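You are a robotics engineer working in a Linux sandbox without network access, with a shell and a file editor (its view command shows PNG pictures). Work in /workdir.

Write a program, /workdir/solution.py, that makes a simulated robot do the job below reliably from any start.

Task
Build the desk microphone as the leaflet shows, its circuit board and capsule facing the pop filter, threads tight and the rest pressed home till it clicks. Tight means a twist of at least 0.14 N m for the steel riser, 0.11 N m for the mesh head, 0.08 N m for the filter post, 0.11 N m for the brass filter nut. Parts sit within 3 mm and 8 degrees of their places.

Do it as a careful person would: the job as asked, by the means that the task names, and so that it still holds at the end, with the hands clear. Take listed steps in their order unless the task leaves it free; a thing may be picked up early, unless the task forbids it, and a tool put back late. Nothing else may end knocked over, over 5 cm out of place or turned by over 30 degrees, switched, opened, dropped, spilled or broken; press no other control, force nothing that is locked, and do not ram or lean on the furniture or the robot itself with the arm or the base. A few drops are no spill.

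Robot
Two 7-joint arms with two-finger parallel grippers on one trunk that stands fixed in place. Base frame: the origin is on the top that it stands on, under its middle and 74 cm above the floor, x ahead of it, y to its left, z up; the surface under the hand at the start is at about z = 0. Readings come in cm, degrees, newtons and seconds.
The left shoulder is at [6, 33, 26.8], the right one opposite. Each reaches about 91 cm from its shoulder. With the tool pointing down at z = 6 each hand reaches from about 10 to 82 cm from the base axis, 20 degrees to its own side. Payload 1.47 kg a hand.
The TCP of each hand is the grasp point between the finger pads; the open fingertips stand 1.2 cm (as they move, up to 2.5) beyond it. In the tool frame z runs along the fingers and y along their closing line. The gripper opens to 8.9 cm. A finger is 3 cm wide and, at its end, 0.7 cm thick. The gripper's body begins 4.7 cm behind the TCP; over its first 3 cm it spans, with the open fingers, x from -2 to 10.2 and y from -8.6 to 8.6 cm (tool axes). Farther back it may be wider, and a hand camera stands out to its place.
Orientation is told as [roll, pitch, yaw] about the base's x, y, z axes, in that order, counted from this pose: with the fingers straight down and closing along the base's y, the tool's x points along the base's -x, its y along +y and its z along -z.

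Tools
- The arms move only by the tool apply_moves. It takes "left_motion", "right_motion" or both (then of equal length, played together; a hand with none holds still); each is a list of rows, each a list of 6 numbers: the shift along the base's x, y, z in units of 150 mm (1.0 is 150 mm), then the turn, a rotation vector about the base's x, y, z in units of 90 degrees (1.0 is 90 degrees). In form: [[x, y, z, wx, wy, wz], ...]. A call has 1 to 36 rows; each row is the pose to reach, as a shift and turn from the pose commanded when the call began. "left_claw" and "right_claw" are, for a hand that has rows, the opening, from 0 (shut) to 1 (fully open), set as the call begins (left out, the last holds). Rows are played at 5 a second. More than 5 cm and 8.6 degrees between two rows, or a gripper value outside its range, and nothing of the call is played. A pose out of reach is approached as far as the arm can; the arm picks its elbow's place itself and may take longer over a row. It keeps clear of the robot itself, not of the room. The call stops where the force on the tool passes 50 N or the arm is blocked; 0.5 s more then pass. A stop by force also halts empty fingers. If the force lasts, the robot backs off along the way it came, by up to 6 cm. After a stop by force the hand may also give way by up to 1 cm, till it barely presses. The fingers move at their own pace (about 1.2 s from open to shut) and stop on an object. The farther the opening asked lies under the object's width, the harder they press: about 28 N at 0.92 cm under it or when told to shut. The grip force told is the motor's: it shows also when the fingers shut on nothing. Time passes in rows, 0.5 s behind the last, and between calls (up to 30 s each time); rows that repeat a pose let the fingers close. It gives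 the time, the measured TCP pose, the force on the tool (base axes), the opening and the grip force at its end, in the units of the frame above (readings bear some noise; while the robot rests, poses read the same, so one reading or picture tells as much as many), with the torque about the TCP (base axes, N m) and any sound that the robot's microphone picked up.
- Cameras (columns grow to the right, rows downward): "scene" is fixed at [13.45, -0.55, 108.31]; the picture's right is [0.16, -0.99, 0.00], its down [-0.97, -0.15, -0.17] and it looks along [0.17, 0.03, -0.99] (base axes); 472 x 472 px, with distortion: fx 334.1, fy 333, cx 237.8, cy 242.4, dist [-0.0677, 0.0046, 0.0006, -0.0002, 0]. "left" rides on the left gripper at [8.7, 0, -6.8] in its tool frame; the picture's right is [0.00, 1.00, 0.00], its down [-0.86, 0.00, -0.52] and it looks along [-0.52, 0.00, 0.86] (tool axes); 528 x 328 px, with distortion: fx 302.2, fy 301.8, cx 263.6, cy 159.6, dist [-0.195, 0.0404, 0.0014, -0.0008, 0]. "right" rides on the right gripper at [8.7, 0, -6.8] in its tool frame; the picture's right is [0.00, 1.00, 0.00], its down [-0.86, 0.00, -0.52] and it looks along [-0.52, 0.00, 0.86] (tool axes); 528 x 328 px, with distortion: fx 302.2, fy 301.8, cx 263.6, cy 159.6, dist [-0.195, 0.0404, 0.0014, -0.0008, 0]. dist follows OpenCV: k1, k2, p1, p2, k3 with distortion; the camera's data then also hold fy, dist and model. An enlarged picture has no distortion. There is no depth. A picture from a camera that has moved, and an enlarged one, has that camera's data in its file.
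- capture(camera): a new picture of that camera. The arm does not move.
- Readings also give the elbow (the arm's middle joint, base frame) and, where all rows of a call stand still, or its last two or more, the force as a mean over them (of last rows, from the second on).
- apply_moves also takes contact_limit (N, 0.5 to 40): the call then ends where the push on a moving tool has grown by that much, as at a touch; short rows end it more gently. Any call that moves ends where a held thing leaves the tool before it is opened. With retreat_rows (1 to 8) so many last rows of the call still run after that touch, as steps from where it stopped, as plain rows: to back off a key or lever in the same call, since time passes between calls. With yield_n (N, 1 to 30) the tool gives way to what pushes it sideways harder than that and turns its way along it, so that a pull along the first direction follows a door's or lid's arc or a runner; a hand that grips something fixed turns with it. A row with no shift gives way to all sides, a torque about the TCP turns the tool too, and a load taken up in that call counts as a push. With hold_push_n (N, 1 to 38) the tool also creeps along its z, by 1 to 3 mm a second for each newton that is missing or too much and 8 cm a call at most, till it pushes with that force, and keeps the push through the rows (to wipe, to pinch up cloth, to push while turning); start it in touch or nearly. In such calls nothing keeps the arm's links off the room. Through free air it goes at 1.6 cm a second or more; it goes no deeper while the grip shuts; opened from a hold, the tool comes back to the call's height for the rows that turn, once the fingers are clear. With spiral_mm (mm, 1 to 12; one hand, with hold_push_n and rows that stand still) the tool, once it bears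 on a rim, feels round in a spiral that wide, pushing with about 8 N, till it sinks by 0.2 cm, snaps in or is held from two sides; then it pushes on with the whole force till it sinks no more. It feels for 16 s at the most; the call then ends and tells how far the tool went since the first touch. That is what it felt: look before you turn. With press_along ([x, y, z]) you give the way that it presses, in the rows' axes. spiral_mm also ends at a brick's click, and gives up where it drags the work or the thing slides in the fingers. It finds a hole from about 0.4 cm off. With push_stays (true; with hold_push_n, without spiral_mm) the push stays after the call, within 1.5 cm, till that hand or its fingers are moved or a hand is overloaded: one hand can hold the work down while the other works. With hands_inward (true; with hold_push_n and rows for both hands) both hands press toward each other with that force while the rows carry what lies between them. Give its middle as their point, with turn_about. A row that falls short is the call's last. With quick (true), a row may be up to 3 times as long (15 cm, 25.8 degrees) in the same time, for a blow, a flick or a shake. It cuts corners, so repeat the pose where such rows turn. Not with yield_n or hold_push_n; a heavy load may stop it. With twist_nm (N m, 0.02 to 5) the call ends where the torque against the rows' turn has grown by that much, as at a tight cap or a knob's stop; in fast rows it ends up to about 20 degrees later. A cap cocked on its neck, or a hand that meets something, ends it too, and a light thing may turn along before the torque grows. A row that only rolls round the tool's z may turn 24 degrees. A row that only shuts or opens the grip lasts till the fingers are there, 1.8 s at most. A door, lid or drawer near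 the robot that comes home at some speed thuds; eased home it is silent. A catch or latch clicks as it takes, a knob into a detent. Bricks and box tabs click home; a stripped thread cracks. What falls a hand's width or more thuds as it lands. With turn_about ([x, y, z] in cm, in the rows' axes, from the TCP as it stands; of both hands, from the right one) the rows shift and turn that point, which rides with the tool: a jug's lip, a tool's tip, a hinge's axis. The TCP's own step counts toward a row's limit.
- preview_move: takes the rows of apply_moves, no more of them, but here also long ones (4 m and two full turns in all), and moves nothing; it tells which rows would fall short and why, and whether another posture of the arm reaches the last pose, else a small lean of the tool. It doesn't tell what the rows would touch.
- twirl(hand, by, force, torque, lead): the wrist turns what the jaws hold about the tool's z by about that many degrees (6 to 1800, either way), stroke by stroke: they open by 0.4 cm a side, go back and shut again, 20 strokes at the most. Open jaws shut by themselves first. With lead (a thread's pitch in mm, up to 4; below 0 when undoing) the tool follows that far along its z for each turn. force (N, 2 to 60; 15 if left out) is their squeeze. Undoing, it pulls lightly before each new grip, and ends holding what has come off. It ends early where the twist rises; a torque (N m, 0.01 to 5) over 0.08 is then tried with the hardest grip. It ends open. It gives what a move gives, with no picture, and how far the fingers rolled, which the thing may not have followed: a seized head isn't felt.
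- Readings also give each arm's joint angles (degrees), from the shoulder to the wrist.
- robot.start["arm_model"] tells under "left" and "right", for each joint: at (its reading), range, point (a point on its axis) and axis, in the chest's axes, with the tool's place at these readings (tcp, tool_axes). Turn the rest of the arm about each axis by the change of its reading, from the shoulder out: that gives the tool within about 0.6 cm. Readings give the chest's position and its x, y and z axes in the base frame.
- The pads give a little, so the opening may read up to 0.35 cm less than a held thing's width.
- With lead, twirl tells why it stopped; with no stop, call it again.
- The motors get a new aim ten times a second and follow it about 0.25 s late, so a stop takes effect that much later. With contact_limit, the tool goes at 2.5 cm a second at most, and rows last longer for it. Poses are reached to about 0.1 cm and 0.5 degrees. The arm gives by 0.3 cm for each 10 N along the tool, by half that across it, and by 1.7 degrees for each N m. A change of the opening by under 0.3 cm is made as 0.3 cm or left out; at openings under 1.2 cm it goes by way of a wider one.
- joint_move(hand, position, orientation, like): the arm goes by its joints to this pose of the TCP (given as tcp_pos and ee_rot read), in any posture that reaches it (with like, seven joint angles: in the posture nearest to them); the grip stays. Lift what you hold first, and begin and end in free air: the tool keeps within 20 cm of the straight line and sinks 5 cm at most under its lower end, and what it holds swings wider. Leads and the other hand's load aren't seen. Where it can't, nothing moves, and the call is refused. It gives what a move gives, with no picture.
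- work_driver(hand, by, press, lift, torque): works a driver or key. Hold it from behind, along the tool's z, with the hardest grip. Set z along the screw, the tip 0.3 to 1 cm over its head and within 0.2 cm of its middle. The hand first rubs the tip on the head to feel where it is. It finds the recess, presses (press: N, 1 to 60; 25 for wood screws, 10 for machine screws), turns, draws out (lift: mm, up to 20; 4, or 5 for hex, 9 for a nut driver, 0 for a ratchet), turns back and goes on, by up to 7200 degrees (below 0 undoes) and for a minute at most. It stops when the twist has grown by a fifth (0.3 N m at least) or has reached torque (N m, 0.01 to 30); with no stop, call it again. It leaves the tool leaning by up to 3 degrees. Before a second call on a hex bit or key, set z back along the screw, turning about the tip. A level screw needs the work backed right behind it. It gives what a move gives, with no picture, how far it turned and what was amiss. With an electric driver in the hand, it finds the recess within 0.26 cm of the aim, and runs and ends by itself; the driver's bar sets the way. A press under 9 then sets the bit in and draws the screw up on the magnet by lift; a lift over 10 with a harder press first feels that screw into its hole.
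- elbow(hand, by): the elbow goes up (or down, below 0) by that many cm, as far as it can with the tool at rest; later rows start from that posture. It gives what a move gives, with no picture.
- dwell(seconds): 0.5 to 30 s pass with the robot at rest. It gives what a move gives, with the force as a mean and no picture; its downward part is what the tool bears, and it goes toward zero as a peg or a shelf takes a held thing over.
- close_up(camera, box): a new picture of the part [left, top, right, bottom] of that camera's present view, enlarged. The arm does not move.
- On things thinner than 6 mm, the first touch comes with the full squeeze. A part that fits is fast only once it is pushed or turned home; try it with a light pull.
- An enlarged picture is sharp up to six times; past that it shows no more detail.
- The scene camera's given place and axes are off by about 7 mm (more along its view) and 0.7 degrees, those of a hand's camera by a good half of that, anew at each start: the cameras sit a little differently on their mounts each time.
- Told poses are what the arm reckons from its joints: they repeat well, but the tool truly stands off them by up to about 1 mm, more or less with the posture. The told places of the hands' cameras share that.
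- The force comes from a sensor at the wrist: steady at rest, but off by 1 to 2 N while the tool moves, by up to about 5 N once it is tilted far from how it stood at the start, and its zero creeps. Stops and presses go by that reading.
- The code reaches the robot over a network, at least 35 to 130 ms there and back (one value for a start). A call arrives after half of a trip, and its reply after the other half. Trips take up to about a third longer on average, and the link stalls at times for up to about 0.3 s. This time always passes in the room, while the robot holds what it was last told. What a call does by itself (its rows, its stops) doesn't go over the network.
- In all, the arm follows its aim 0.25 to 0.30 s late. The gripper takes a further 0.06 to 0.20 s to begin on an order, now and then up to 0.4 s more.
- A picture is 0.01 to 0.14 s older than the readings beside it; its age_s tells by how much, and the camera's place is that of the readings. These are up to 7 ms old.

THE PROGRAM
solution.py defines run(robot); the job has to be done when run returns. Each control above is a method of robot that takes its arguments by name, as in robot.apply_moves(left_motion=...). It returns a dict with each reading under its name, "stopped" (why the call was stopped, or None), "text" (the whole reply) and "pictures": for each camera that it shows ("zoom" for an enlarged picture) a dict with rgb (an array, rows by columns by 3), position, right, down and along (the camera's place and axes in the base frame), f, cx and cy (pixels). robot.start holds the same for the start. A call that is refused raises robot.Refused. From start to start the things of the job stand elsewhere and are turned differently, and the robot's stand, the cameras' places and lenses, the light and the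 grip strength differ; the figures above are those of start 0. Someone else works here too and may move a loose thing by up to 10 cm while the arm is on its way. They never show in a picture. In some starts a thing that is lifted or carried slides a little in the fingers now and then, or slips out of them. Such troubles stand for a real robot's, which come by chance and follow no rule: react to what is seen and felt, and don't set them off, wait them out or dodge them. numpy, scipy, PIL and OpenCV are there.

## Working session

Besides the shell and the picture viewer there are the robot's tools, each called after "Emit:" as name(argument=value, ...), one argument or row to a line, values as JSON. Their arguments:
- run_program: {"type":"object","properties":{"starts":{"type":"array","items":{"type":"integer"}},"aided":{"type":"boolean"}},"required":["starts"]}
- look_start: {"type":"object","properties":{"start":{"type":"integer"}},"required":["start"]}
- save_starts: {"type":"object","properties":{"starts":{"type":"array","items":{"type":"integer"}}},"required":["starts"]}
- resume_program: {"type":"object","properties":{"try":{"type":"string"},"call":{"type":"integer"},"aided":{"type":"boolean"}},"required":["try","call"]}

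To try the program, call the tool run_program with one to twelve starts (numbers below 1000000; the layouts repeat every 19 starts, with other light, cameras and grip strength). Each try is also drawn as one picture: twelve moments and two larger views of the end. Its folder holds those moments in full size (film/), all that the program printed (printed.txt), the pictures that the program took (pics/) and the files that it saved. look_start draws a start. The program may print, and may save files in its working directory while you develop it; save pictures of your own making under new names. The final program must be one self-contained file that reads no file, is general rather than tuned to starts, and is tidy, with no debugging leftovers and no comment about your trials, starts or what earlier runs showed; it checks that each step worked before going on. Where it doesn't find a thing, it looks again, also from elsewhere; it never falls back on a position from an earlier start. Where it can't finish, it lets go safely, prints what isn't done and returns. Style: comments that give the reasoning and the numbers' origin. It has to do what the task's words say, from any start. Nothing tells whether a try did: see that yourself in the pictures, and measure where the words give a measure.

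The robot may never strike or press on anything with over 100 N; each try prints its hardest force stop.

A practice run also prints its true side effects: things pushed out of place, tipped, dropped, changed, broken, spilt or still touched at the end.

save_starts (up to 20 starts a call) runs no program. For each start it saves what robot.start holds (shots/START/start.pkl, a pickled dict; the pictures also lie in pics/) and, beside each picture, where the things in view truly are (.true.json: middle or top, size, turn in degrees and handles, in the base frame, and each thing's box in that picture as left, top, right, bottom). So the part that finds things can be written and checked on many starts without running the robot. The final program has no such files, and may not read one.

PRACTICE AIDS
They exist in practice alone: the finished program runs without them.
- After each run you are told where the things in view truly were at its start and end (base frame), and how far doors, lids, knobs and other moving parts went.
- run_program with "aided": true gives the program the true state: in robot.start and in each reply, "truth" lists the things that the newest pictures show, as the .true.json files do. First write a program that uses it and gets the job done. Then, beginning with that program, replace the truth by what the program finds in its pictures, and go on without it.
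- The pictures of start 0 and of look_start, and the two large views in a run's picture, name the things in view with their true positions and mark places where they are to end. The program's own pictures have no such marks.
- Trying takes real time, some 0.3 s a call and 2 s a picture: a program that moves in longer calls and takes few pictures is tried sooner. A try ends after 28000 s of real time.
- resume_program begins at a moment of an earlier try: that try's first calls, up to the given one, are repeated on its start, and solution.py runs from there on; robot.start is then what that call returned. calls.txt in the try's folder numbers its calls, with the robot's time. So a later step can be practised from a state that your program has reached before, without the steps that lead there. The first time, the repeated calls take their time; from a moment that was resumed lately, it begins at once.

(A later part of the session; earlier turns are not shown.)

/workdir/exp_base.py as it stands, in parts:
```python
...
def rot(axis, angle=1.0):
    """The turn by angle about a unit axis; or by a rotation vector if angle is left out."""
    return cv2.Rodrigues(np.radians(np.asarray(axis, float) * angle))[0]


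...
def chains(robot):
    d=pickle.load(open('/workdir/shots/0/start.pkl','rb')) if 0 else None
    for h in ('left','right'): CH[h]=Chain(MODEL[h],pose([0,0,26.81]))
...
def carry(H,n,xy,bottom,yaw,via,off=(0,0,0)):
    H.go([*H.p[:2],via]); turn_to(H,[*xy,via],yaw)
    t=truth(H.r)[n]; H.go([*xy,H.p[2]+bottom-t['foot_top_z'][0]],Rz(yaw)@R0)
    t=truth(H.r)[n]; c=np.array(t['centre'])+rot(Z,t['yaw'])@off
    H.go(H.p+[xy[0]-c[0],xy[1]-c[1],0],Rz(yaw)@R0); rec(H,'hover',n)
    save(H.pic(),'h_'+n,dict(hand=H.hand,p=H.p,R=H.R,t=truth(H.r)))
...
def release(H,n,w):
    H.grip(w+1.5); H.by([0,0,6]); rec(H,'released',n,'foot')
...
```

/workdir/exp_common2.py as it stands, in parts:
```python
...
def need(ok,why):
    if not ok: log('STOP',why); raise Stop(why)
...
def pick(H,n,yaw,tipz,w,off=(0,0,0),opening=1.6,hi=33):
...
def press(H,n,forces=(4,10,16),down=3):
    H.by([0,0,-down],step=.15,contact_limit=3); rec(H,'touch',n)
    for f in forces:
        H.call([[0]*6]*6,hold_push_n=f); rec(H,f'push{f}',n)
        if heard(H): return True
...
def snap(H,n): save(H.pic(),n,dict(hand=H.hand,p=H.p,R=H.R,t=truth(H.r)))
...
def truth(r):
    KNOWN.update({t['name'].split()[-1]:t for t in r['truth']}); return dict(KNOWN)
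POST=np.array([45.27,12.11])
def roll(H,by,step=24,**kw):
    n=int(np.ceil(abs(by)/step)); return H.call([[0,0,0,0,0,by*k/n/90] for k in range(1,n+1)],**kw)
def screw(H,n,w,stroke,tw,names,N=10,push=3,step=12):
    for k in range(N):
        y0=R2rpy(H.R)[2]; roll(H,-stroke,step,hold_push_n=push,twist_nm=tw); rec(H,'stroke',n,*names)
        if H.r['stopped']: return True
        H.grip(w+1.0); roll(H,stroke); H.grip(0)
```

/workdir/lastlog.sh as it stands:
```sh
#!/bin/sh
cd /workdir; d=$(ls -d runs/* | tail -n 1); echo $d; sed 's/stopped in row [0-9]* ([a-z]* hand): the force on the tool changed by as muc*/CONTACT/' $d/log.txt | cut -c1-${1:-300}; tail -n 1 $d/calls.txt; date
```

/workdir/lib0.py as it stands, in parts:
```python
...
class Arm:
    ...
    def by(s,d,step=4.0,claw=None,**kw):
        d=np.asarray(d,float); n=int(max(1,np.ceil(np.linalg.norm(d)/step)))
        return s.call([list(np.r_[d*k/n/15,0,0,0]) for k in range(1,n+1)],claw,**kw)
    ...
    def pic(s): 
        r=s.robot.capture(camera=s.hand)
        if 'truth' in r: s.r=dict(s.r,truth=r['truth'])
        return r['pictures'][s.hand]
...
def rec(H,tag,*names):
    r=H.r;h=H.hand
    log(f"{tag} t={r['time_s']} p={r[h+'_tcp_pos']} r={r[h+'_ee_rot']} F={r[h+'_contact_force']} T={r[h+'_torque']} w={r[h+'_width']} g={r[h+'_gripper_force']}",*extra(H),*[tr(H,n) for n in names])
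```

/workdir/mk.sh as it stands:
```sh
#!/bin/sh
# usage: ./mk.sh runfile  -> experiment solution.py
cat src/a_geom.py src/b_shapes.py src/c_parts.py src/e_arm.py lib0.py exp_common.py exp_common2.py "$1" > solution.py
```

```bash
cd /workdir && ./lastlog.sh 400 | sed 's/, 0, \[/ [/g'
```

```text
runs/024_start0
grip t=13.7 p=[57.44, -6.25, 12.25] r=[0.1, 0.4, -30.0] F=[-0.2, 0.0, -0.3] T=[0.0, 0.01, 0.0] w=1.4 g=28.3 ([57.5, -6.3, 7.2], -81.0 [0.0, 14.4])
hover t=18.8 p=[45.18, 12.24, 15.45] r=[0.0, -0.1, -30.0] F=[-0.1, -0.3, -0.7] T=[0.05, -0.01, 0.01] w=1.4 g=27.8 ([45.3, 12.2, 10.4], -81.0, 1, [3.2, 17.6])
touch t=21.2 p=[45.19, 12.19, 14.57] r=[0.0, -0.1, -30.0] F=[-0.1, 0.0, -0.9] T=[0.0, -0.01, 0.0] w=1.4 g=27.9 CONTACT ([45.3, 12.1, 9.5], -81.0 [2.3, 16.8])
push4 t=23.1 p=[45.2, 12.18, 14.13] r=[-0.1, -0.1, -30.0] F=[-2.8, -3.3, 5.9] T=[-0.12, 0.11, -0.02] w=1.4 g=27.7 ([45.3, 12.1, 9.1], -81.0 [1.9, 16.3])
stroke t=28.8 p=[45.36, 12.07, 14.11] r=[0.0, 0.1, 149.7] F=[2.0, -2.5, 1.9] T=[0.07, -0.02, 0.02] w=1.4 g=28.4 ([45.3, 12.1, 9.1], 98.0 [1.9, 16.3]) ([40.1, 6.7, 1.4], 8.0 [0.0, 2.7])
stroke t=39.3 p=[45.37, 12.05, 14.02] r=[0.0, 0.0, 150.0] F=[0.8, -2.3, 2.6] T=[0.04, 0.0, 0.01] w=1.4 g=27.6 ([45.3, 12.1, 9.0], -82.0 [1.8, 16.2]) ([40.1, 6.7, 1.4], 8.0 [0.0, 2.7])
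stroke t=49.0 p=[45.32, 12.07, 13.81] r=[0.0, -0.1, 149.6] F=[1.4, -2.4, 2.4] T=[0.0, -0.02, 0.02] w=1.4 g=28.2 ([45.3, 12.1, 9.0], 97.0 [1.8, 16.2]) ([40.1, 6.7, 1.4], 8.0 [0.0, 2.7])
stroke t=58.6 p=[45.36, 12.06, 13.59] r=[0.1, 0.0, 150.1] F=[1.6, -2.2, 2.4] T=[0.05, 0.0, 0.01] w=1.4 g=28.2 ([45.3, 12.1, 8.9], -83.0 [1.7, 16.1]) ([40.1, 6.7, 1.4], 8.0 [0.0, 2.7])
stroke t=68.9 p=[45.3, 12.09, 13.39] r=[-0.1, 0.1, 149.7] F=[2.3, -1.6, 2.5] T=[-0.01, 0.03, 0.0] w=1.4 g=27.9 ([45.3, 12.1, 8.9], 97.0 [1.7, 16.1]) ([40.1, 6.7, 1.4], 8.0 [0.0, 2.7])
stroke t=78.9 p=[45.31, 12.09, 13.24] r=[0.1, -0.1, 171.2] F=[1.3, -0.2, 0.8] T=[0.0, -0.06, -0.05] w=1.4 g=27.1 stopped in row 15 (right hand): the torque grew by the amount asked; t ([45.3, 12.1, 8.8], -62.0 [1.6, 16.0]) ([40.1, 6.7, 1.4], 8.0 [0.0, 2.7])
creep t=79.9 p=[45.31, 12.1, 13.23] r=[0.1, -0.2, 167.6] F=[-0.1, -1.4, 3.6] T=[-0.07, 0.06, 0.09] w=1.4 g=28.0 ([45.3, 12.1, 8.8], -66.0 [1.6, 16.0]) ([40.1, 6.7, 1.4], 8.0 [0.0, 2.7])
creep t=80.9 p=[45.32, 12.09, 13.23] r=[0.1, -0.2, 163.6] F=[-0.1, -0.8, 2.5] T=[0.0, 0.02, 0.12] w=1.4 g=27.8 ([45.3, 12.1, 8.8], -70.0 [1.6, 16.0]) ([40.1, 6.7, 1.4], 8.0 [0.0, 2.7])
creep t=82.0 p=[45.31, 12.09, 13.23] r=[0.1, -0.2, 159.7] F=[0.1, -1.2, 2.6] T=[0.0, 0.0, 0.15] w=1.4 g=27.7 ([45.3, 12.1, 8.8], -73.0 [1.6, 16.0]) ([40.1, 6.7, 1.4], 8.0 [0.0, 2.7])
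creep t=83.0 p=[45.31, 12.09, 13.23] r=[0.1, -0.1, 155.4] F=[0.2, -1.2, 2.4] T=[-0.02, -0.01, 0.16] w=1.4 g=27.9 ([45.3, 12.1, 8.8], -78.0 [1.6, 16.0]) ([40.1, 6.7, 1.4], 8.0 [0.0, 2.7])
creep t=84.0 p=[45.32, 12.08, 13.23] r=[0.1, -0.1, 151.8] F=[-0.5, -1.7, 4.0] T=[-0.03, 0.04, 0.18] w=1.4 g=27.6 ([45.3, 12.1, 8.8], -81.0 [1.6, 16.0]) ([40.1, 6.7, 1.4], 8.0 [0.0, 2.7])
creep t=85.0 p=[45.34, 12.06, 13.23] r=[0.1, -0.1, 147.5] F=[-0.5, -1.7, 4.4] T=[-0.03, 0.02, 0.17] w=1.4 g=27.9 ([45.3, 12.1, 8.8], -81.0 [1.6, 16.0]) ([40.1, 6.7, 1.4], 8.0 [0.0, 2.7])
creep t=86.0 p=[45.39, 12.06, 13.24] r=[0.2, -0.1, 143.4] F=[-0.3, -2.7, 3.2] T=[-0.04, 0.04, 0.14] w=1.4 g=27.8 ([45.3, 12.1, 8.8], -81.0 [1.6, 16.0]) ([40.1, 6.7, 1.4], 8.0 [0.0, 2.7])
creep t=87.0 p=[45.36, 12.07, 13.23] r=[0.2, 0.1, 139.3] F=[-0.6, -2.6, 3.5] T=[-0.02, -0.02, 0.12] w=1.4 g=28.0 ([45.3, 12.1, 8.8], -81.0 [1.6, 16.0]) ([40.1, 6.7, 1.4], 8.0 [0.0, 2.7])
released t=89.8 p=[45.31, 12.1, 19.13] r=[0.1, 0.1, 139.3] F=[0.0, 0.1, -0.1] T=[-0.02, 0.01, 0.0] w=2.8 g=0.2 ([45.3, 12.1, 8.8], -81.0 [1.6, 16.0]) ([40.1, 6.7, 1.4], 8.0 [0.0, 2.7])
grip t=102.0 p=[37.52, -29.3, 2.59] r=[-0.3, -0.1, 58.0] F=[0.0, 0.2, 0.5] T=[-0.02, -0.02, 0.01] w=2.2 g=27.6 ([39.6, -26.0, 3.9], 148.0 [0.0, 7.8])
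hover t=113.5 p=[45.27, 12.4, 19.63] r=[-0.2, 0.0, -81.8] F=[-0.3, 0.2, -0.4] T=[0.0, -0.05, 0.01] w=2.2 g=28.1 ([45.9, 8.3, 20.6], 8.0, 4, [16.4, 24.8])
touch t=116.0 p=[45.31, 12.4, 18.71] r=[-0.2, -0.1, -81.8] F=[-0.2, -0.4, 0.6] T=[0.03, 0.01, 0.02] w=2.2 g=27.5 CONTACT ([45.9, 8.3, 19.7], 8.0, 4, [15.5, 23.9])
push4 t=117.9 p=[45.33, 12.42, 18.71] r=[-0.2, 0.0, -81.8] F=[-0.6, -1.1, 3.4] T=[0.01, 0.03, 0.02] w=2.2 g=27.8 ([45.9, 8.4, 19.7], 8.0, 4, [15.5, 23.9])
push8 t=119.7 p=[45.33, 12.44, 18.7] r=[0.0, 0.0, -81.8] F=[-0.7, -1.4, 7.4] T=[-0.05, -0.03, 0.01] w=2.2 g=27.9 ([45.9, 8.4, 19.7], 8.0, 4, [15.5, 23.8])
push12 t=121.5 p=[45.35, 12.44, 18.7] r=[0.1, 0.1, -81.8] F=[-1.4, -1.5, 11.3] T=[-0.07, 0.0, 0.01] w=2.2 g=27.8 ([45.9, 8.4, 19.6], 8.0, 4, [15.4, 23.8])
push16 t=123.3 p=[45.37, 12.48, 18.67] r=[0.2, 0.2, -81.8] F=[-2.7, -3.2, 15.6] T=[-0.11, 0.03, 0.01] w=2.2 g=28.6 ([46.0, 8.4, 19.6], 8.0, 4, [15.4, 23.8])
released t=126.4 p=[45.26, 12.4, 23.49] r=[-0.3, 0.2, -81.8] F=[0.0, -0.1, -0.4] T=[0.02, -0.01, 0.01] w=3.68 g=0.0 ([46.6, 6.1, 6.3], 13.0, 75, [0.5, 12.2]) ([40.1, 6.7, 1.4], 8.0 [0.0, 2.7])
free t=127.4 p=[45.24, 12.34, 27.61] r=[-0.2, 0.2, -81.8] F=[-0.1, 0.1, 0.3] T=[0.01, -0.01, 0.01] w=3.68 g=0.0 ([46.6, 6.1, 6.3], 13.0, 75, [0.5, 12.2])
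grip t=136.9 p=[35.01, -5.5, 2.79] r=[0.1, 0.0, -30.0] F=[-0.1, -0.1, 0.3] T=[0.03, -0.01, 0.01] w=2.08 g=27.7 ([35.0, -5.5, 0.7], -67.0 [0.0, 1.4])
hover t=142.9 p=[45.08, 12.29, 40.67] r=[0.1, -0.1, -30.0] F=[0.3, -0.1, -0.1] T=[0.04, 0.04, 0.01] w=0.0 g=22.8 right hand out of reach, approached as far as the arm can: row 1 (row  ([51.4, -28.5, 1.0], 29.0, 55, [-0.6, 2.5])
touch t=146.4 p=[45.13, 12.27, 38.63] r=[0.1, 0.0, -30.0] F=[-0.2, -0.2, 0.0] T=[0.05, -0.04, 0.02] w=0.0 g=22.3 ([51.4, -28.5, 1.0], 29.0, 55, [-0.6, 2.5])
push3 t=148.3 p=[45.11, 12.26, 37.73] r=[0.1, 0.0, -30.0] F=[-0.2, 0.0, 0.2] T=[0.02, -0.04, 0.02] w=0.0 g=22.5 ([51.4, -28.5, 1.0], 29.0, 55, [-0.6, 2.5])
f t=148.3 p=[45.11, 12.26, 37.73] r=[0.1, 0.0, -30.0] F=[-0.2, 0.0, 0.2] T=[0.02, -0.04, 0.02] w=0.0 g=22.5 ([46.6, 6.1, 6.3], 13.0, 75, [0.5, 12.2])
stroke t=152.0 p=[45.11, 12.25, 35.57] r=[0.1, -0.1, 150.1] F=[0.1, -0.2, -0.4] T=[0.04, 0.0, 0.01] w=0.0 g=22.3 ([51.4, -28.5, 1.0], 29.0, 55, [-0.6, 2.5]) ([46.6, 6.1, 6.3], 13.0, 75, [0.5, 12.2]) ([45.3, 12.1, 8.8], -81.0 [1.6, 16.0]) ([40.1, 6.7, 1.4], 8.0 [0.0, 2.7])
stroke t=160.6 p=[45.11, 12.26, 33.31] r=[0.1, -0.1, 150.0] F=[0.0, -0.2, -0.2] T=[0.04, -0.01, 0.01] w=0.0 g=22.5 ([51.4, -28.5, 1.0], 29.0, 55, [-0.6, 2.5]) ([46.6, 6.1, 6.3], 13.0, 75, [0.5, 12.2]) ([45.3, 12.1, 8.8], -81.0 [1.6, 16.0]) ([40.1, 6.7, 1.4], 8.0 [0.0, 2.7])
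stroke t=169.2 p=[45.09, 12.28, 30.99] r=[0.1, -0.3, 149.9] F=[0.3, -0.3, -0.3] T=[0.06, 0.03, 0.01] w=0.0 g=22.8 ([51.4, -28.5, 1.0], 29.0, 55, [-0.6, 2.5]) ([46.6, 6.1, 6.3], 13.0, 75, [0.5, 12.2]) ([45.3, 12.1, 8.8], -81.0 [1.6, 16.0]) ([40.1, 6.7, 1.4], 8.0 [0.0, 2.7])
stroke t=178.0 p=[45.15, 12.3, 28.7] r=[0.3, -0.2, 149.9] F=[-0.2, -0.3, -0.3] T=[0.06, -0.03, 0.02] w=0.0 g=22.2 ([51.4, -28.5, 1.0], 29.0, 55, [-0.6, 2.5]) ([46.6, 6.1, 6.3], 13.0, 75, [0.5, 12.2]) ([45.3, 12.1, 8.8], -81.0 [1.6, 16.0]) ([40.1, 6.7, 1.4], 8.0 [0.0, 2.7])
stroke t=186.7 p=[45.09, 12.24, 26.4] r=[0.1, -0.2, 149.8] F=[-0.1, -0.3, -0.3] T=[0.05, -0.03, 0.02] w=0.0 g=22.5 ([51.4, -28.5, 1.0], 29.0, 55, [-0.6, 2.5]) ([46.6, 6.1, 6.3], 13.0, 75, [0.5, 12.2]) ([45.3, 12.1, 8.8], -81.0 [1.6, 16.0]) ([40.1, 6.7, 1.4], 8.0 [0.0, 2.7])
stroke t=195.9 p=[45.2, 12.21, 23.85] r=[0.0, 0.1, 150.0] F=[-0.1, -0.6, 0.0] T=[0.1, -0.02, 0.02] w=0.0 g=22.6 ([51.4, -28.5, 1.0], 29.0, 55, [-0.6, 2.5]) ([46.6, 6.1, 6.3], 13.0, 75, [0.5, 12.2]) ([45.3, 12.1, 8.8], -81.0 [1.6, 16.0]) ([40.1, 6.7, 1.4], 8.0 [0.0, 2.7])
stroke t=205.0 p=[45.12, 12.25, 21.24] r=[0.3, 0.0, 149.9] F=[0.1, -0.4, -0.2] T=[0.07, 0.0, 0.02] w=0.0 g=22.7 ([51.4, -28.5, 1.0], 29.0, 55, [-0.6, 2.5]) ([46.6, 6.1, 6.3], 13.0, 75, [0.5, 12.2]) ([45.3, 12.1, 8.8], -81.0 [1.6, 16.0]) ([40.1, 6.7, 1.4], 8.0 [0.0, 2.7])
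stroke t=213.9 p=[45.12, 12.27, 18.62] r=[0.2, -0.2, 150.2] F=[0.1, -0.5, -0.2] T=[0.09, -0.01, 0.02] w=0.0 g=22.7 ([51.4, -28.5, 1.0], 29.0, 55, [-0.6, 2.5]) ([46.6, 6.1, 6.3], 13.0, 75, [0.5, 12.2]) ([45.3, 12.1, 8.8], -81.0 [1.6, 16.0]) ([40.1, 6.7, 1.4], 8.0 [0.0, 2.7])
stroke t=223.2 p=[45.16, 12.24, 18.45] r=[0.1, 0.2, 149.6] F=[0.2, -0.3, 2.7] T=[0.06, -0.04, 0.01] w=0.0 g=21.7 ([51.4, -28.5, 1.0], 29.0, 55, [-0.6, 2.5]) ([46.6, 6.1, 6.3], 13.0, 75, [0.5, 12.2]) ([45.3, 12.1, 8.8], -81.0 [1.6, 16.0]) ([40.1, 6.7, 1.4], 8.0 [0.0, 2.7])
stroke t=232.2 p=[45.18, 12.29, 18.42] r=[0.2, 0.0, 149.5] F=[0.5, -0.1, 3.2] T=[0.07, -0.02, 0.02] w=0.0 g=22.8 ([51.4, -28.5, 1.0], 29.0, 55, [-0.6, 2.5]) ([46.6, 6.1, 6.3], 13.0, 75, [0.5, 12.2]) ([45.3, 12.1, 8.8], -81.0 [1.6, 16.0]) ([40.1, 6.7, 1.4], 8.0 [0.0, 2.7])
stroke t=241.3 p=[45.17, 12.26, 18.46] r=[-0.1, 0.2, 149.5] F=[0.1, -0.6, 2.9] T=[0.05, -0.05, 0.02] w=0.0 g=22.1 ([51.4, -28.5, 1.0], 29.0, 55, [-0.6, 2.5]) ([46.6, 6.1, 6.3], 13.0, 75, [0.5, 12.2]) ([45.3, 12.1, 8.8], -81.0 [1.6, 16.0]) ([40.1, 6.7, 1.4], 8.0 [0.0, 2.7])
stroke t=250.3 p=[45.13, 12.27, 18.45] r=[0.2, 0.2, 149.9] F=[0.7, 0.0, 2.7] T=[0.09, -0.05, 0.01] w=0.0 g=21.7 ([51.4, -28.5, 1.0], 29.0, 55, [-0.6, 2.5]) ([46.6, 6.1, 6.3], 13.0, 75, [0.5, 12.2]) ([45.3, 12.1, 8.8], -81.0 [1.6, 16.0]) ([40.1, 6.7, 1.4], 8.0 [0.0, 2.7])
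stroke t=259.2 p=[45.16, 12.27, 18.44] r=[0.0, 0.0, 149.8] F=[0.0, -0.1, 2.9] T=[0.07, -0.02, 0.02] w=0.0 g=22.6 ([51.4, -28.5, 1.0], 29.0, 55, [-0.6, 2.5]) ([46.6, 6.1, 6.3], 13.0, 75, [0.5, 12.2]) ([45.3, 12.1, 8.8], -81.0 [1.6, 16.0]) ([40.1, 6.7, 1.4], 8.0 [0.0, 2.7])
stroke t=268.5 p=[45.17, 12.27, 18.43] r=[0.2, 0.2, 149.8] F=[0.2, 0.3, 2.9] T=[0.1, -0.09, 0.02] w=0.0 g=22.7 ([51.4, -28.5, 1.0], 29.0, 55, [-0.6, 2.5]) ([46.6, 6.1, 6.3], 13.0, 75, [0.5, 12.2]) ([45.3, 12.1, 8.8], -81.0 [1.6, 16.0]) ([40.1, 6.7, 1.4], 8.0 [0.0, 2.7])
creep t=274.6 p=[45.14, 12.27, 18.44] r=[0.2, -0.1, -34.0] F=[-0.1, -0.8, 2.2] T=[0.04, 0.01, 0.01] w=0.0 g=21.9 ([51.4, -28.5, 1.0], 29.0, 55, [-0.6, 2.5]) ([46.6, 6.1, 6.3], 13.0, 75, [0.5, 12.2]) ([45.3, 12.1, 8.8], -81.0 [1.6, 16.0]) ([40.1, 6.7, 1.4], 8.0 [0.0, 2.7])
creep t=275.6 p=[45.15, 12.29, 18.44] r=[0.3, -0.1, -37.9] F=[-0.2, -0.9, 2.4] T=[0.05, -0.06, 0.01] w=0.0 g=21.9 ([51.4, -28.5, 1.0], 29.0, 55, [-0.6, 2.5]) ([46.6, 6.1, 6.3], 13.0, 75, [0.5, 12.2]) ([45.3, 12.1, 8.8], -81.0 [1.6, 16.0]) ([40.1, 6.7, 1.4], 8.0 [0.0, 2.7])
creep t=276.8 p=[45.16, 12.29, 18.44] r=[0.3, -0.1, -41.2] F=[0.0, -1.0, 1.0] T=[0.1, 0.02, 0.02] w=0.0 g=23.0 stopped in row 2 (right hand): the held thing left the tool; the comma ([51.4, -28.5, 1.0], 29.0, 55, [-0.6, 2.5]) ([46.6, 6.1, 6.3], 13.0, 75, [0.5, 12.2]) ([45.3, 12.1, 8.8], -81.0 [1.6, 16.0]) ([40.1, 6.7, 1.4], 8.0 [0.0, 2.7])
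creep t=277.8 p=[45.18, 12.32, 18.43] r=[0.4, -0.2, -45.2] F=[-0.7, -1.2, 3.6] T=[0.04, -0.01, 0.02] w=0.0 g=21.8 ([51.4, -28.5, 1.0], 29.0, 55, [-0.6, 2.5]) ([46.6, 6.1, 6.3], 13.0, 75, [0.5, 12.2]) ([45.3, 12.1, 8.8], -81.0 [1.6, 16.0]) ([40.1, 6.7, 1.4], 8.0 [0.0, 2.7])
creep t=278.8 p=[45.19, 12.34, 18.43] r=[0.4, -0.3, -48.7] F=[-0.4, -1.4, 3.3] T=[0.04, -0.01, 0.02] w=0.0 g=22.8 ([51.4, -28.5, 1.0], 29.0, 55, [-0.6, 2.5]) ([46.6, 6.1, 6.3], 13.0, 75, [0.5, 12.2]) ([45.3, 12.1, 8.8], -81.0 [1.6, 16.0]) ([40.1, 6.7, 1.4], 8.0 [0.0, 2.7])
creep t=279.8 p=[45.22, 12.35, 18.44] r=[0.4, -0.3, -53.1] F=[-0.5, -0.9, 2.7] T=[0.05, -0.03, 0.02] w=0.0 g=22.6 ([51.4, -28.5, 1.0], 29.0, 55, [-0.6, 2.5]) ([46.6, 6.1, 6.3], 13.0, 75, [0.5, 12.2]) ([45.3, 12.1, 8.8], -81.0 [1.6, 16.0]) ([40.1, 6.7, 1.4], 8.0 [0.0, 2.7])
creep t=280.9 p=[45.21, 12.34, 18.44] r=[0.1, -0.1, -57.0] F=[-0.1, -0.9, 3.8] T=[0.05, -0.02, 0.02] w=0.0 g=21.9 ([51.4, -28.5, 1.0], 29.0, 55, [-0.6, 2.5]) ([46.6, 6.1, 6.3], 13.0, 75, [0.5, 12.2]) ([45.3, 12.1, 8.8], -81.0 [1.6, 16.0]) ([40.1, 6.7, 1.4], 8.0 [0.0, 2.7])
creep t=281.9 p=[45.21, 12.34, 18.44] r=[0.2, -0.1, -61.0] F=[0.6, -0.9, 2.5] T=[0.06, 0.0, 0.02] w=0.0 g=22.4 ([51.4, -28.5, 1.0], 29.0, 55, [-0.6, 2.5]) ([46.6, 6.1, 6.3], 13.0, 75, [0.5, 12.2]) ([45.3, 12.1, 8.8], -81.0 [1.6, 16.0]) ([40.1, 6.7, 1.4], 8.0 [0.0, 2.7])
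released t=284.3 p=[45.16, 12.28, 24.31] r=[0.2, -0.1, -60.9] F=[-0.1, -0.6, 0.0] T=[0.09, -0.02, 0.02] w=3.6 g=0.1 ([51.4, -28.5, 1.0], 29.0, 55, [-0.6, 2.5]) ([40.1, 6.7, 1.4], 8.0 [0.0, 2.7])
150 284.4 s capture
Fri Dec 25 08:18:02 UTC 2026
```

```bash
cd /workdir
grep -n " 89.8 s" runs/024_start0/calls.txt
cat > r.py <<'EOF'
def run(robot):
    chains(robot); L=Arm(robot,'left'); A=Arm(robot,'right')
    try:
        A.by([0,0,2]); A.pic(); rec(A,'now','post'); need(abs(truth(A.r)['post']['centre'][2]-8.8)<.1,'diverged')
        pick(A,'filter',lambda y:y-90,3.9,0.6,off=(0,-0.9,0))
        d=rot(Z,8)@[0,-4.83,0]
        carry(A,'filter',POST+d[:2],16.5,-82,26,off=(0,-0.9,0)); need(A.r['right_width']>.3,'lost')
        ok=press(A,'filter',(),4); need(truth(A.r)['filter']['foot_top_z'][0]<14.2,'missed')
        release(A,'filter',.6); A.by([0,0,4]); snap(A,'h_filter2'); rec(A,'free','filter')
        pick(A,'nut',-30,0.55,2.08); carry(A,'nut',POST,16.5,-82+33,26); need(A.r['right_width']>1,'lost'); press(A,'nut',(3,),2); rec(A,'f','filter')
        screw(A,'nut',1.9,66,0.05,('filter',),N=25)
        for k in range(7):
            roll(A,-4,2,hold_push_n=3); rec(A,'creep','nut','filter','post','foot')
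        release(A,'nut',1.5); snap(A,'h_end'); rec(A,'end','filter')
    except Stop: pass
EOF
./mk.sh r.py
```

```text
47:47 89.8 s apply_moves
```

Emit:
resume_program(
  try="024_start0",
  call=47,
  aided=true,
)

```text
start 0: the program ran to its end; ended at 188 s after 65 calls; force stops 0; side effects: none; picture: runs/025_start0/film.png
truly, at the start (base frame, cm): cast microphone foot middle [40.1, 6.7, 1.4], turned 8.0 degrees; circuit board middle [22.9, 11.4, 2.0], turned -117.0 degrees; blue body sleeve middle [34.0, 32.1, 2.5], turned -63.0 degrees; red trim ring middle [11.4, -12.9, 0.3], turned 95.0 degrees; pop filter middle [39.6, -26.0, 3.9], turned 148.0 degrees; steel riser middle [20.9, 6.2, 1.1], turned 6.0 degrees; shock mount middle [35.5, 41.6, 1.3], turned 99.0 degrees; microphone frame middle [18.6, -2.4, 2.0], turned 58.0 degrees; copper capsule deck middle [27.2, -18.5, 1.4], turned -92.0 degrees; gold capsule middle [52.7, -20.6, 0.7], turned -24.0 degrees; mesh head middle [49.5, -9.1, 2.1], turned 176.0 degrees; filter post middle [57.5, -6.2, 7.2], turned -81.0 degrees; brass filter nut middle [35.0, -5.5, 0.7], turned -67.0 degrees; leaflet middle [65.6, 23.6, 13.3], turned -84.0 degrees; solder station heat knob middle [63.0, -49.1, 2.8], turned to 0.0 degrees (shut 0.0, open 270.0)
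truly, at the end (base frame, cm): cast microphone foot middle [40.1, 6.7, 1.4], turned 8.0 degrees; circuit board middle [22.9, 11.4, 2.0], turned -117.0 degrees; blue body sleeve middle [34.0, 32.1, 2.5], turned -63.0 degrees; red trim ring middle [11.4, -12.9, 0.3], turned 95.0 degrees; pop filter middle [40.8, 11.7, 17.1], turned -86.0 degrees; steel riser middle [20.9, 6.2, 1.1], turned 6.0 degrees; shock mount middle [35.5, 41.6, 1.3], turned 99.0 degrees; microphone frame middle [18.6, -2.4, 2.0], turned 58.0 degrees; copper capsule deck middle [27.2, -18.5, 1.4], turned -92.0 degrees; gold capsule middle [52.7, -20.6, 0.7], turned -24.0 degrees; mesh head middle [49.5, -9.1, 2.1], turned 176.0 degrees; filter post middle [45.3, 12.1, 8.8], turned -80.0 degrees; brass filter nut middle [45.3, 12.1, 16.0], turned -109.0 degrees; leaflet middle [65.6, 23.6, 13.3], turned -84.0 degrees
truly, parts that move: solder station heat knob turns from 0 (shut) to 270 (open) degrees: 0 at the start, 0 to 0 on the way, 0 at the end
```

```bash
cd /workdir && ./lastlog.sh 400 | sed 's/, 0, \[/ [/g'
```

```text
runs/025_start0
now t=90.7 p=[45.25, 12.05, 21.11] r=[0.1, 0.1, 139.3] F=[0.1, -0.1, -0.3] T=[0.02, 0.01, 0.01] w=2.8 g=0.0 ([45.3, 12.1, 8.8], -81.0 [1.6, 16.0])
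grip t=101.1 p=[40.06, -25.22, 6.26] r=[0.1, -0.1, 58.2] F=[0.0, 0.0, -0.1] T=[0.0, -0.02, 0.01] w=0.56 g=26.5 ([39.6, -26.0, 3.9], 148.0 [0.0, 7.8])
hover t=111.8 p=[45.99, 7.24, 22.83] r=[-0.1, 0.2, -82.2] F=[0.3, -0.2, 0.0] T=[0.02, 0.01, 0.0] w=0.56 g=27.3 ([45.9, 8.2, 20.4], 8.0 [16.5, 24.4])
touch t=116.9 p=[46.01, 7.29, 20.07] r=[0.1, 0.1, -82.0] F=[0.0, -0.2, 0.8] T=[0.04, 0.0, 0.01] w=0.56 g=27.0 CONTACT ([45.9, 8.2, 17.7], 8.0 [13.8, 21.6])
released t=119.1 p=[45.98, 7.24, 26.03] r=[0.1, 0.1, -82.0] F=[-0.1, -0.1, -0.1] T=[0.03, -0.01, 0.0] w=2.08 g=0.1 ([46.0, 7.7, 17.1], 8.0, 11, [12.3, 21.8]) ([40.1, 6.7, 1.4], 8.0 [0.0, 2.7])
free t=120.7 p=[45.95, 7.2, 30.02] r=[0.1, 0.1, -82.0] F=[-0.1, 0.1, 0.0] T=[0.0, -0.02, 0.01] w=2.08 g=0.1 ([46.0, 7.7, 17.1], 8.0, 11, [12.3, 21.8])
grip t=130.6 p=[35.03, -5.48, 3.04] r=[0.0, 0.1, -30.2] F=[0.0, 0.1, 0.1] T=[-0.01, 0.0, 0.02] w=2.08 g=28.2 ([35.0, -5.5, 0.7], -67.0 [0.0, 1.4])
hover t=137.2 p=[45.25, 12.12, 19.49] r=[0.1, 0.1, -49.2] F=[0.0, -0.1, -0.1] T=[0.03, -0.01, 0.02] w=2.0 g=28.5 ([45.2, 12.1, 17.1], -77.0 [16.4, 17.8])
touch t=139.8 p=[45.29, 12.09, 18.45] r=[0.1, 0.1, -49.3] F=[-0.2, -0.2, 0.4] T=[0.01, -0.03, -0.05] w=1.96 g=28.0 CONTACT ([45.3, 12.1, 16.1], -74.0 [15.4, 16.8])
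push3 t=141.6 p=[45.3, 12.09, 18.45] r=[0.1, 0.1, -49.2] F=[-1.3, -1.3, 3.4] T=[0.0, 0.01, -0.12] w=1.96 g=27.6 ([45.3, 12.1, 16.1], -74.0 [15.4, 16.8])
f t=141.6 p=[45.3, 12.09, 18.45] r=[0.1, 0.1, -49.2] F=[-1.3, -1.3, 3.4] T=[0.0, 0.01, -0.12] w=1.96 g=27.6 ([46.0, 7.7, 17.1], 8.0, 10, [12.3, 21.8])
stroke t=143.8 p=[45.28, 12.09, 18.43] r=[0.0, 0.0, -114.8] F=[-0.6, -0.7, 2.6] T=[0.05, 0.0, 0.03] w=1.96 g=27.2 ([45.3, 12.1, 16.1], -139.0 [15.4, 16.8]) ([46.0, 7.7, 17.1], 8.0, 10, [12.3, 21.8])
stroke t=151.3 p=[45.32, 12.2, 18.13] r=[0.2, 0.0, -114.9] F=[-3.6, -3.9, 3.9] T=[-0.09, 0.11, 0.02] w=2.08 g=27.7 ([45.3, 12.1, 16.1], 155.0 [15.4, 16.8]) ([46.0, 7.7, 17.1], 8.0, 10, [12.3, 21.8])
stroke t=159.7 p=[45.31, 12.18, 17.69] r=[0.3, -0.1, -115.1] F=[-1.5, -1.4, 4.0] T=[-0.01, 0.03, 0.03] w=1.92 g=27.4 ([45.3, 12.1, 16.1], 88.0 [15.4, 16.8]) ([43.4, 8.1, 17.1], -27.0, 10, [12.3, 21.8])
stroke t=166.0 p=[45.29, 12.15, 17.63] r=[0.2, -0.2, -115.3] F=[-1.1, -1.9, 3.8] T=[0.02, 0.07, 0.03] w=2.08 g=28.1 ([45.3, 12.1, 16.0], 22.0 [15.3, 16.7]) ([42.7, 8.6, 17.2], -41.0, 11, [12.5, 21.9])
stroke t=172.7 p=[45.23, 12.06, 17.47] r=[0.3, -0.3, -115.1] F=[-1.1, -3.7, 2.5] T=[0.05, -0.02, 0.03] w=1.92 g=27.8 ([45.3, 12.1, 16.0], -46.0 [15.3, 16.7]) ([41.3, 14.1, 17.1], -115.0, 9, [12.5, 21.8])
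stroke t=177.8 p=[45.12, 12.52, 17.41] r=[1.1, 0.4, -57.4] F=[-0.9, 3.2, 0.0] T=[0.35, -0.25, -0.01] w=2.16 g=27.0 stopped in row 3 (right hand): the torque grew by the amount asked; th ([45.3, 12.1, 16.0], -82.0 [15.3, 16.7]) ([41.0, 10.5, 17.0], -73.0, 13, [12.1, 21.9])
creep t=178.8 p=[45.07, 12.49, 17.4] r=[0.7, 0.2, -61.4] F=[-2.4, 2.9, 2.2] T=[0.21, -0.1, 0.01] w=1.92 g=28.2 ([45.3, 12.1, 16.0], -85.0 [15.3, 16.7]) ([41.4, 9.9, 17.0], -62.0, 11, [12.2, 21.8]) ([45.3, 12.1, 8.8], -80.0 [1.6, 16.0]) ([40.1, 6.7, 1.4], 8.0 [0.0, 2.7])
creep t=180.0 p=[45.09, 12.5, 17.4] r=[0.9, 0.3, -65.5] F=[-1.3, 2.4, 3.3] T=[0.15, 0.0, 0.04] w=1.92 g=27.8 ([45.3, 12.1, 16.0], -89.0 [15.3, 16.7]) ([41.2, 10.1, 17.0], -66.0, 11, [12.2, 21.8]) ([45.3, 12.1, 8.8], -80.0 [1.6, 16.0]) ([40.1, 6.7, 1.4], 8.0 [0.0, 2.7])
creep t=181.0 p=[45.12, 12.51, 17.4] r=[0.9, 0.3, -69.4] F=[-0.6, 4.5, 2.8] T=[0.2, 0.0, 0.04] w=1.92 g=27.6 ([45.3, 12.1, 16.0], -93.0 [15.3, 16.7]) ([41.1, 10.4, 17.0], -70.0, 11, [12.2, 21.8]) ([45.3, 12.1, 8.8], -80.0 [1.6, 16.0]) ([40.1, 6.7, 1.4], 8.0 [0.0, 2.7])
creep t=182.0 p=[45.15, 12.52, 17.4] r=[1.0, 0.3, -73.4] F=[-0.4, 4.2, 2.6] T=[0.17, -0.02, 0.04] w=1.92 g=27.7 ([45.3, 12.1, 16.0], -97.0 [15.3, 16.7]) ([41.0, 10.7, 17.0], -74.0, 11, [12.2, 21.8]) ([45.3, 12.1, 8.8], -80.0 [1.6, 16.0]) ([40.1, 6.7, 1.4], 8.0 [0.0, 2.7])
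creep t=183.0 p=[45.17, 12.52, 17.4] r=[1.0, 0.5, -77.4] F=[1.4, 5.8, 2.0] T=[0.08, -0.06, 0.04] w=1.92 g=28.1 ([45.3, 12.1, 16.0], -101.0 [15.3, 16.7]) ([40.9, 11.0, 17.0], -78.0, 11, [12.2, 21.8]) ([45.3, 12.1, 8.8], -80.0 [1.6, 16.0]) ([40.1, 6.7, 1.4], 8.0 [0.0, 2.7])
creep t=184.0 p=[45.2, 12.55, 17.39] r=[0.8, 0.4, -81.5] F=[0.3, 4.5, 3.4] T=[0.17, -0.17, 0.04] w=1.92 g=27.5 ([45.3, 12.1, 16.0], -105.0 [15.3, 16.7]) ([40.8, 11.3, 17.0], -82.0, 11, [12.2, 21.8]) ([45.3, 12.1, 8.8], -80.0 [1.6, 16.0]) ([40.1, 6.7, 1.4], 8.0 [0.0, 2.7])
creep t=185.1 p=[45.23, 12.55, 17.39] r=[0.8, 0.4, -85.7] F=[1.0, 5.5, 2.0] T=[0.2, -0.19, 0.04] w=1.92 g=27.8 ([45.3, 12.1, 16.0], -109.0 [15.3, 16.7]) ([40.8, 11.7, 17.0], -86.0, 11, [12.2, 21.8]) ([45.3, 12.1, 8.8], -80.0 [1.6, 16.0]) ([40.1, 6.7, 1.4], 8.0 [0.0, 2.7])
released t=188.1 p=[45.35, 12.17, 23.17] r=[0.8, 0.2, -85.7] F=[-0.3, -0.7, 0.1] T=[0.12, -0.06, 0.01] w=2.96 g=0.0 ([45.3, 12.1, 16.0], -109.0 [15.3, 16.7]) ([40.1, 6.7, 1.4], 8.0 [0.0, 2.7])
end t=188.1 p=[45.35, 12.17, 23.17] r=[0.8, 0.2, -85.7] F=[-0.3, -0.7, 0.1] T=[0.12, -0.06, 0.01] w=2.96 g=0.0 ([40.8, 11.7, 17.1], -86.0, 11, [12.3, 21.8])
112 188.2 s capture
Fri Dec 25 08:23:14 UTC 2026
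```

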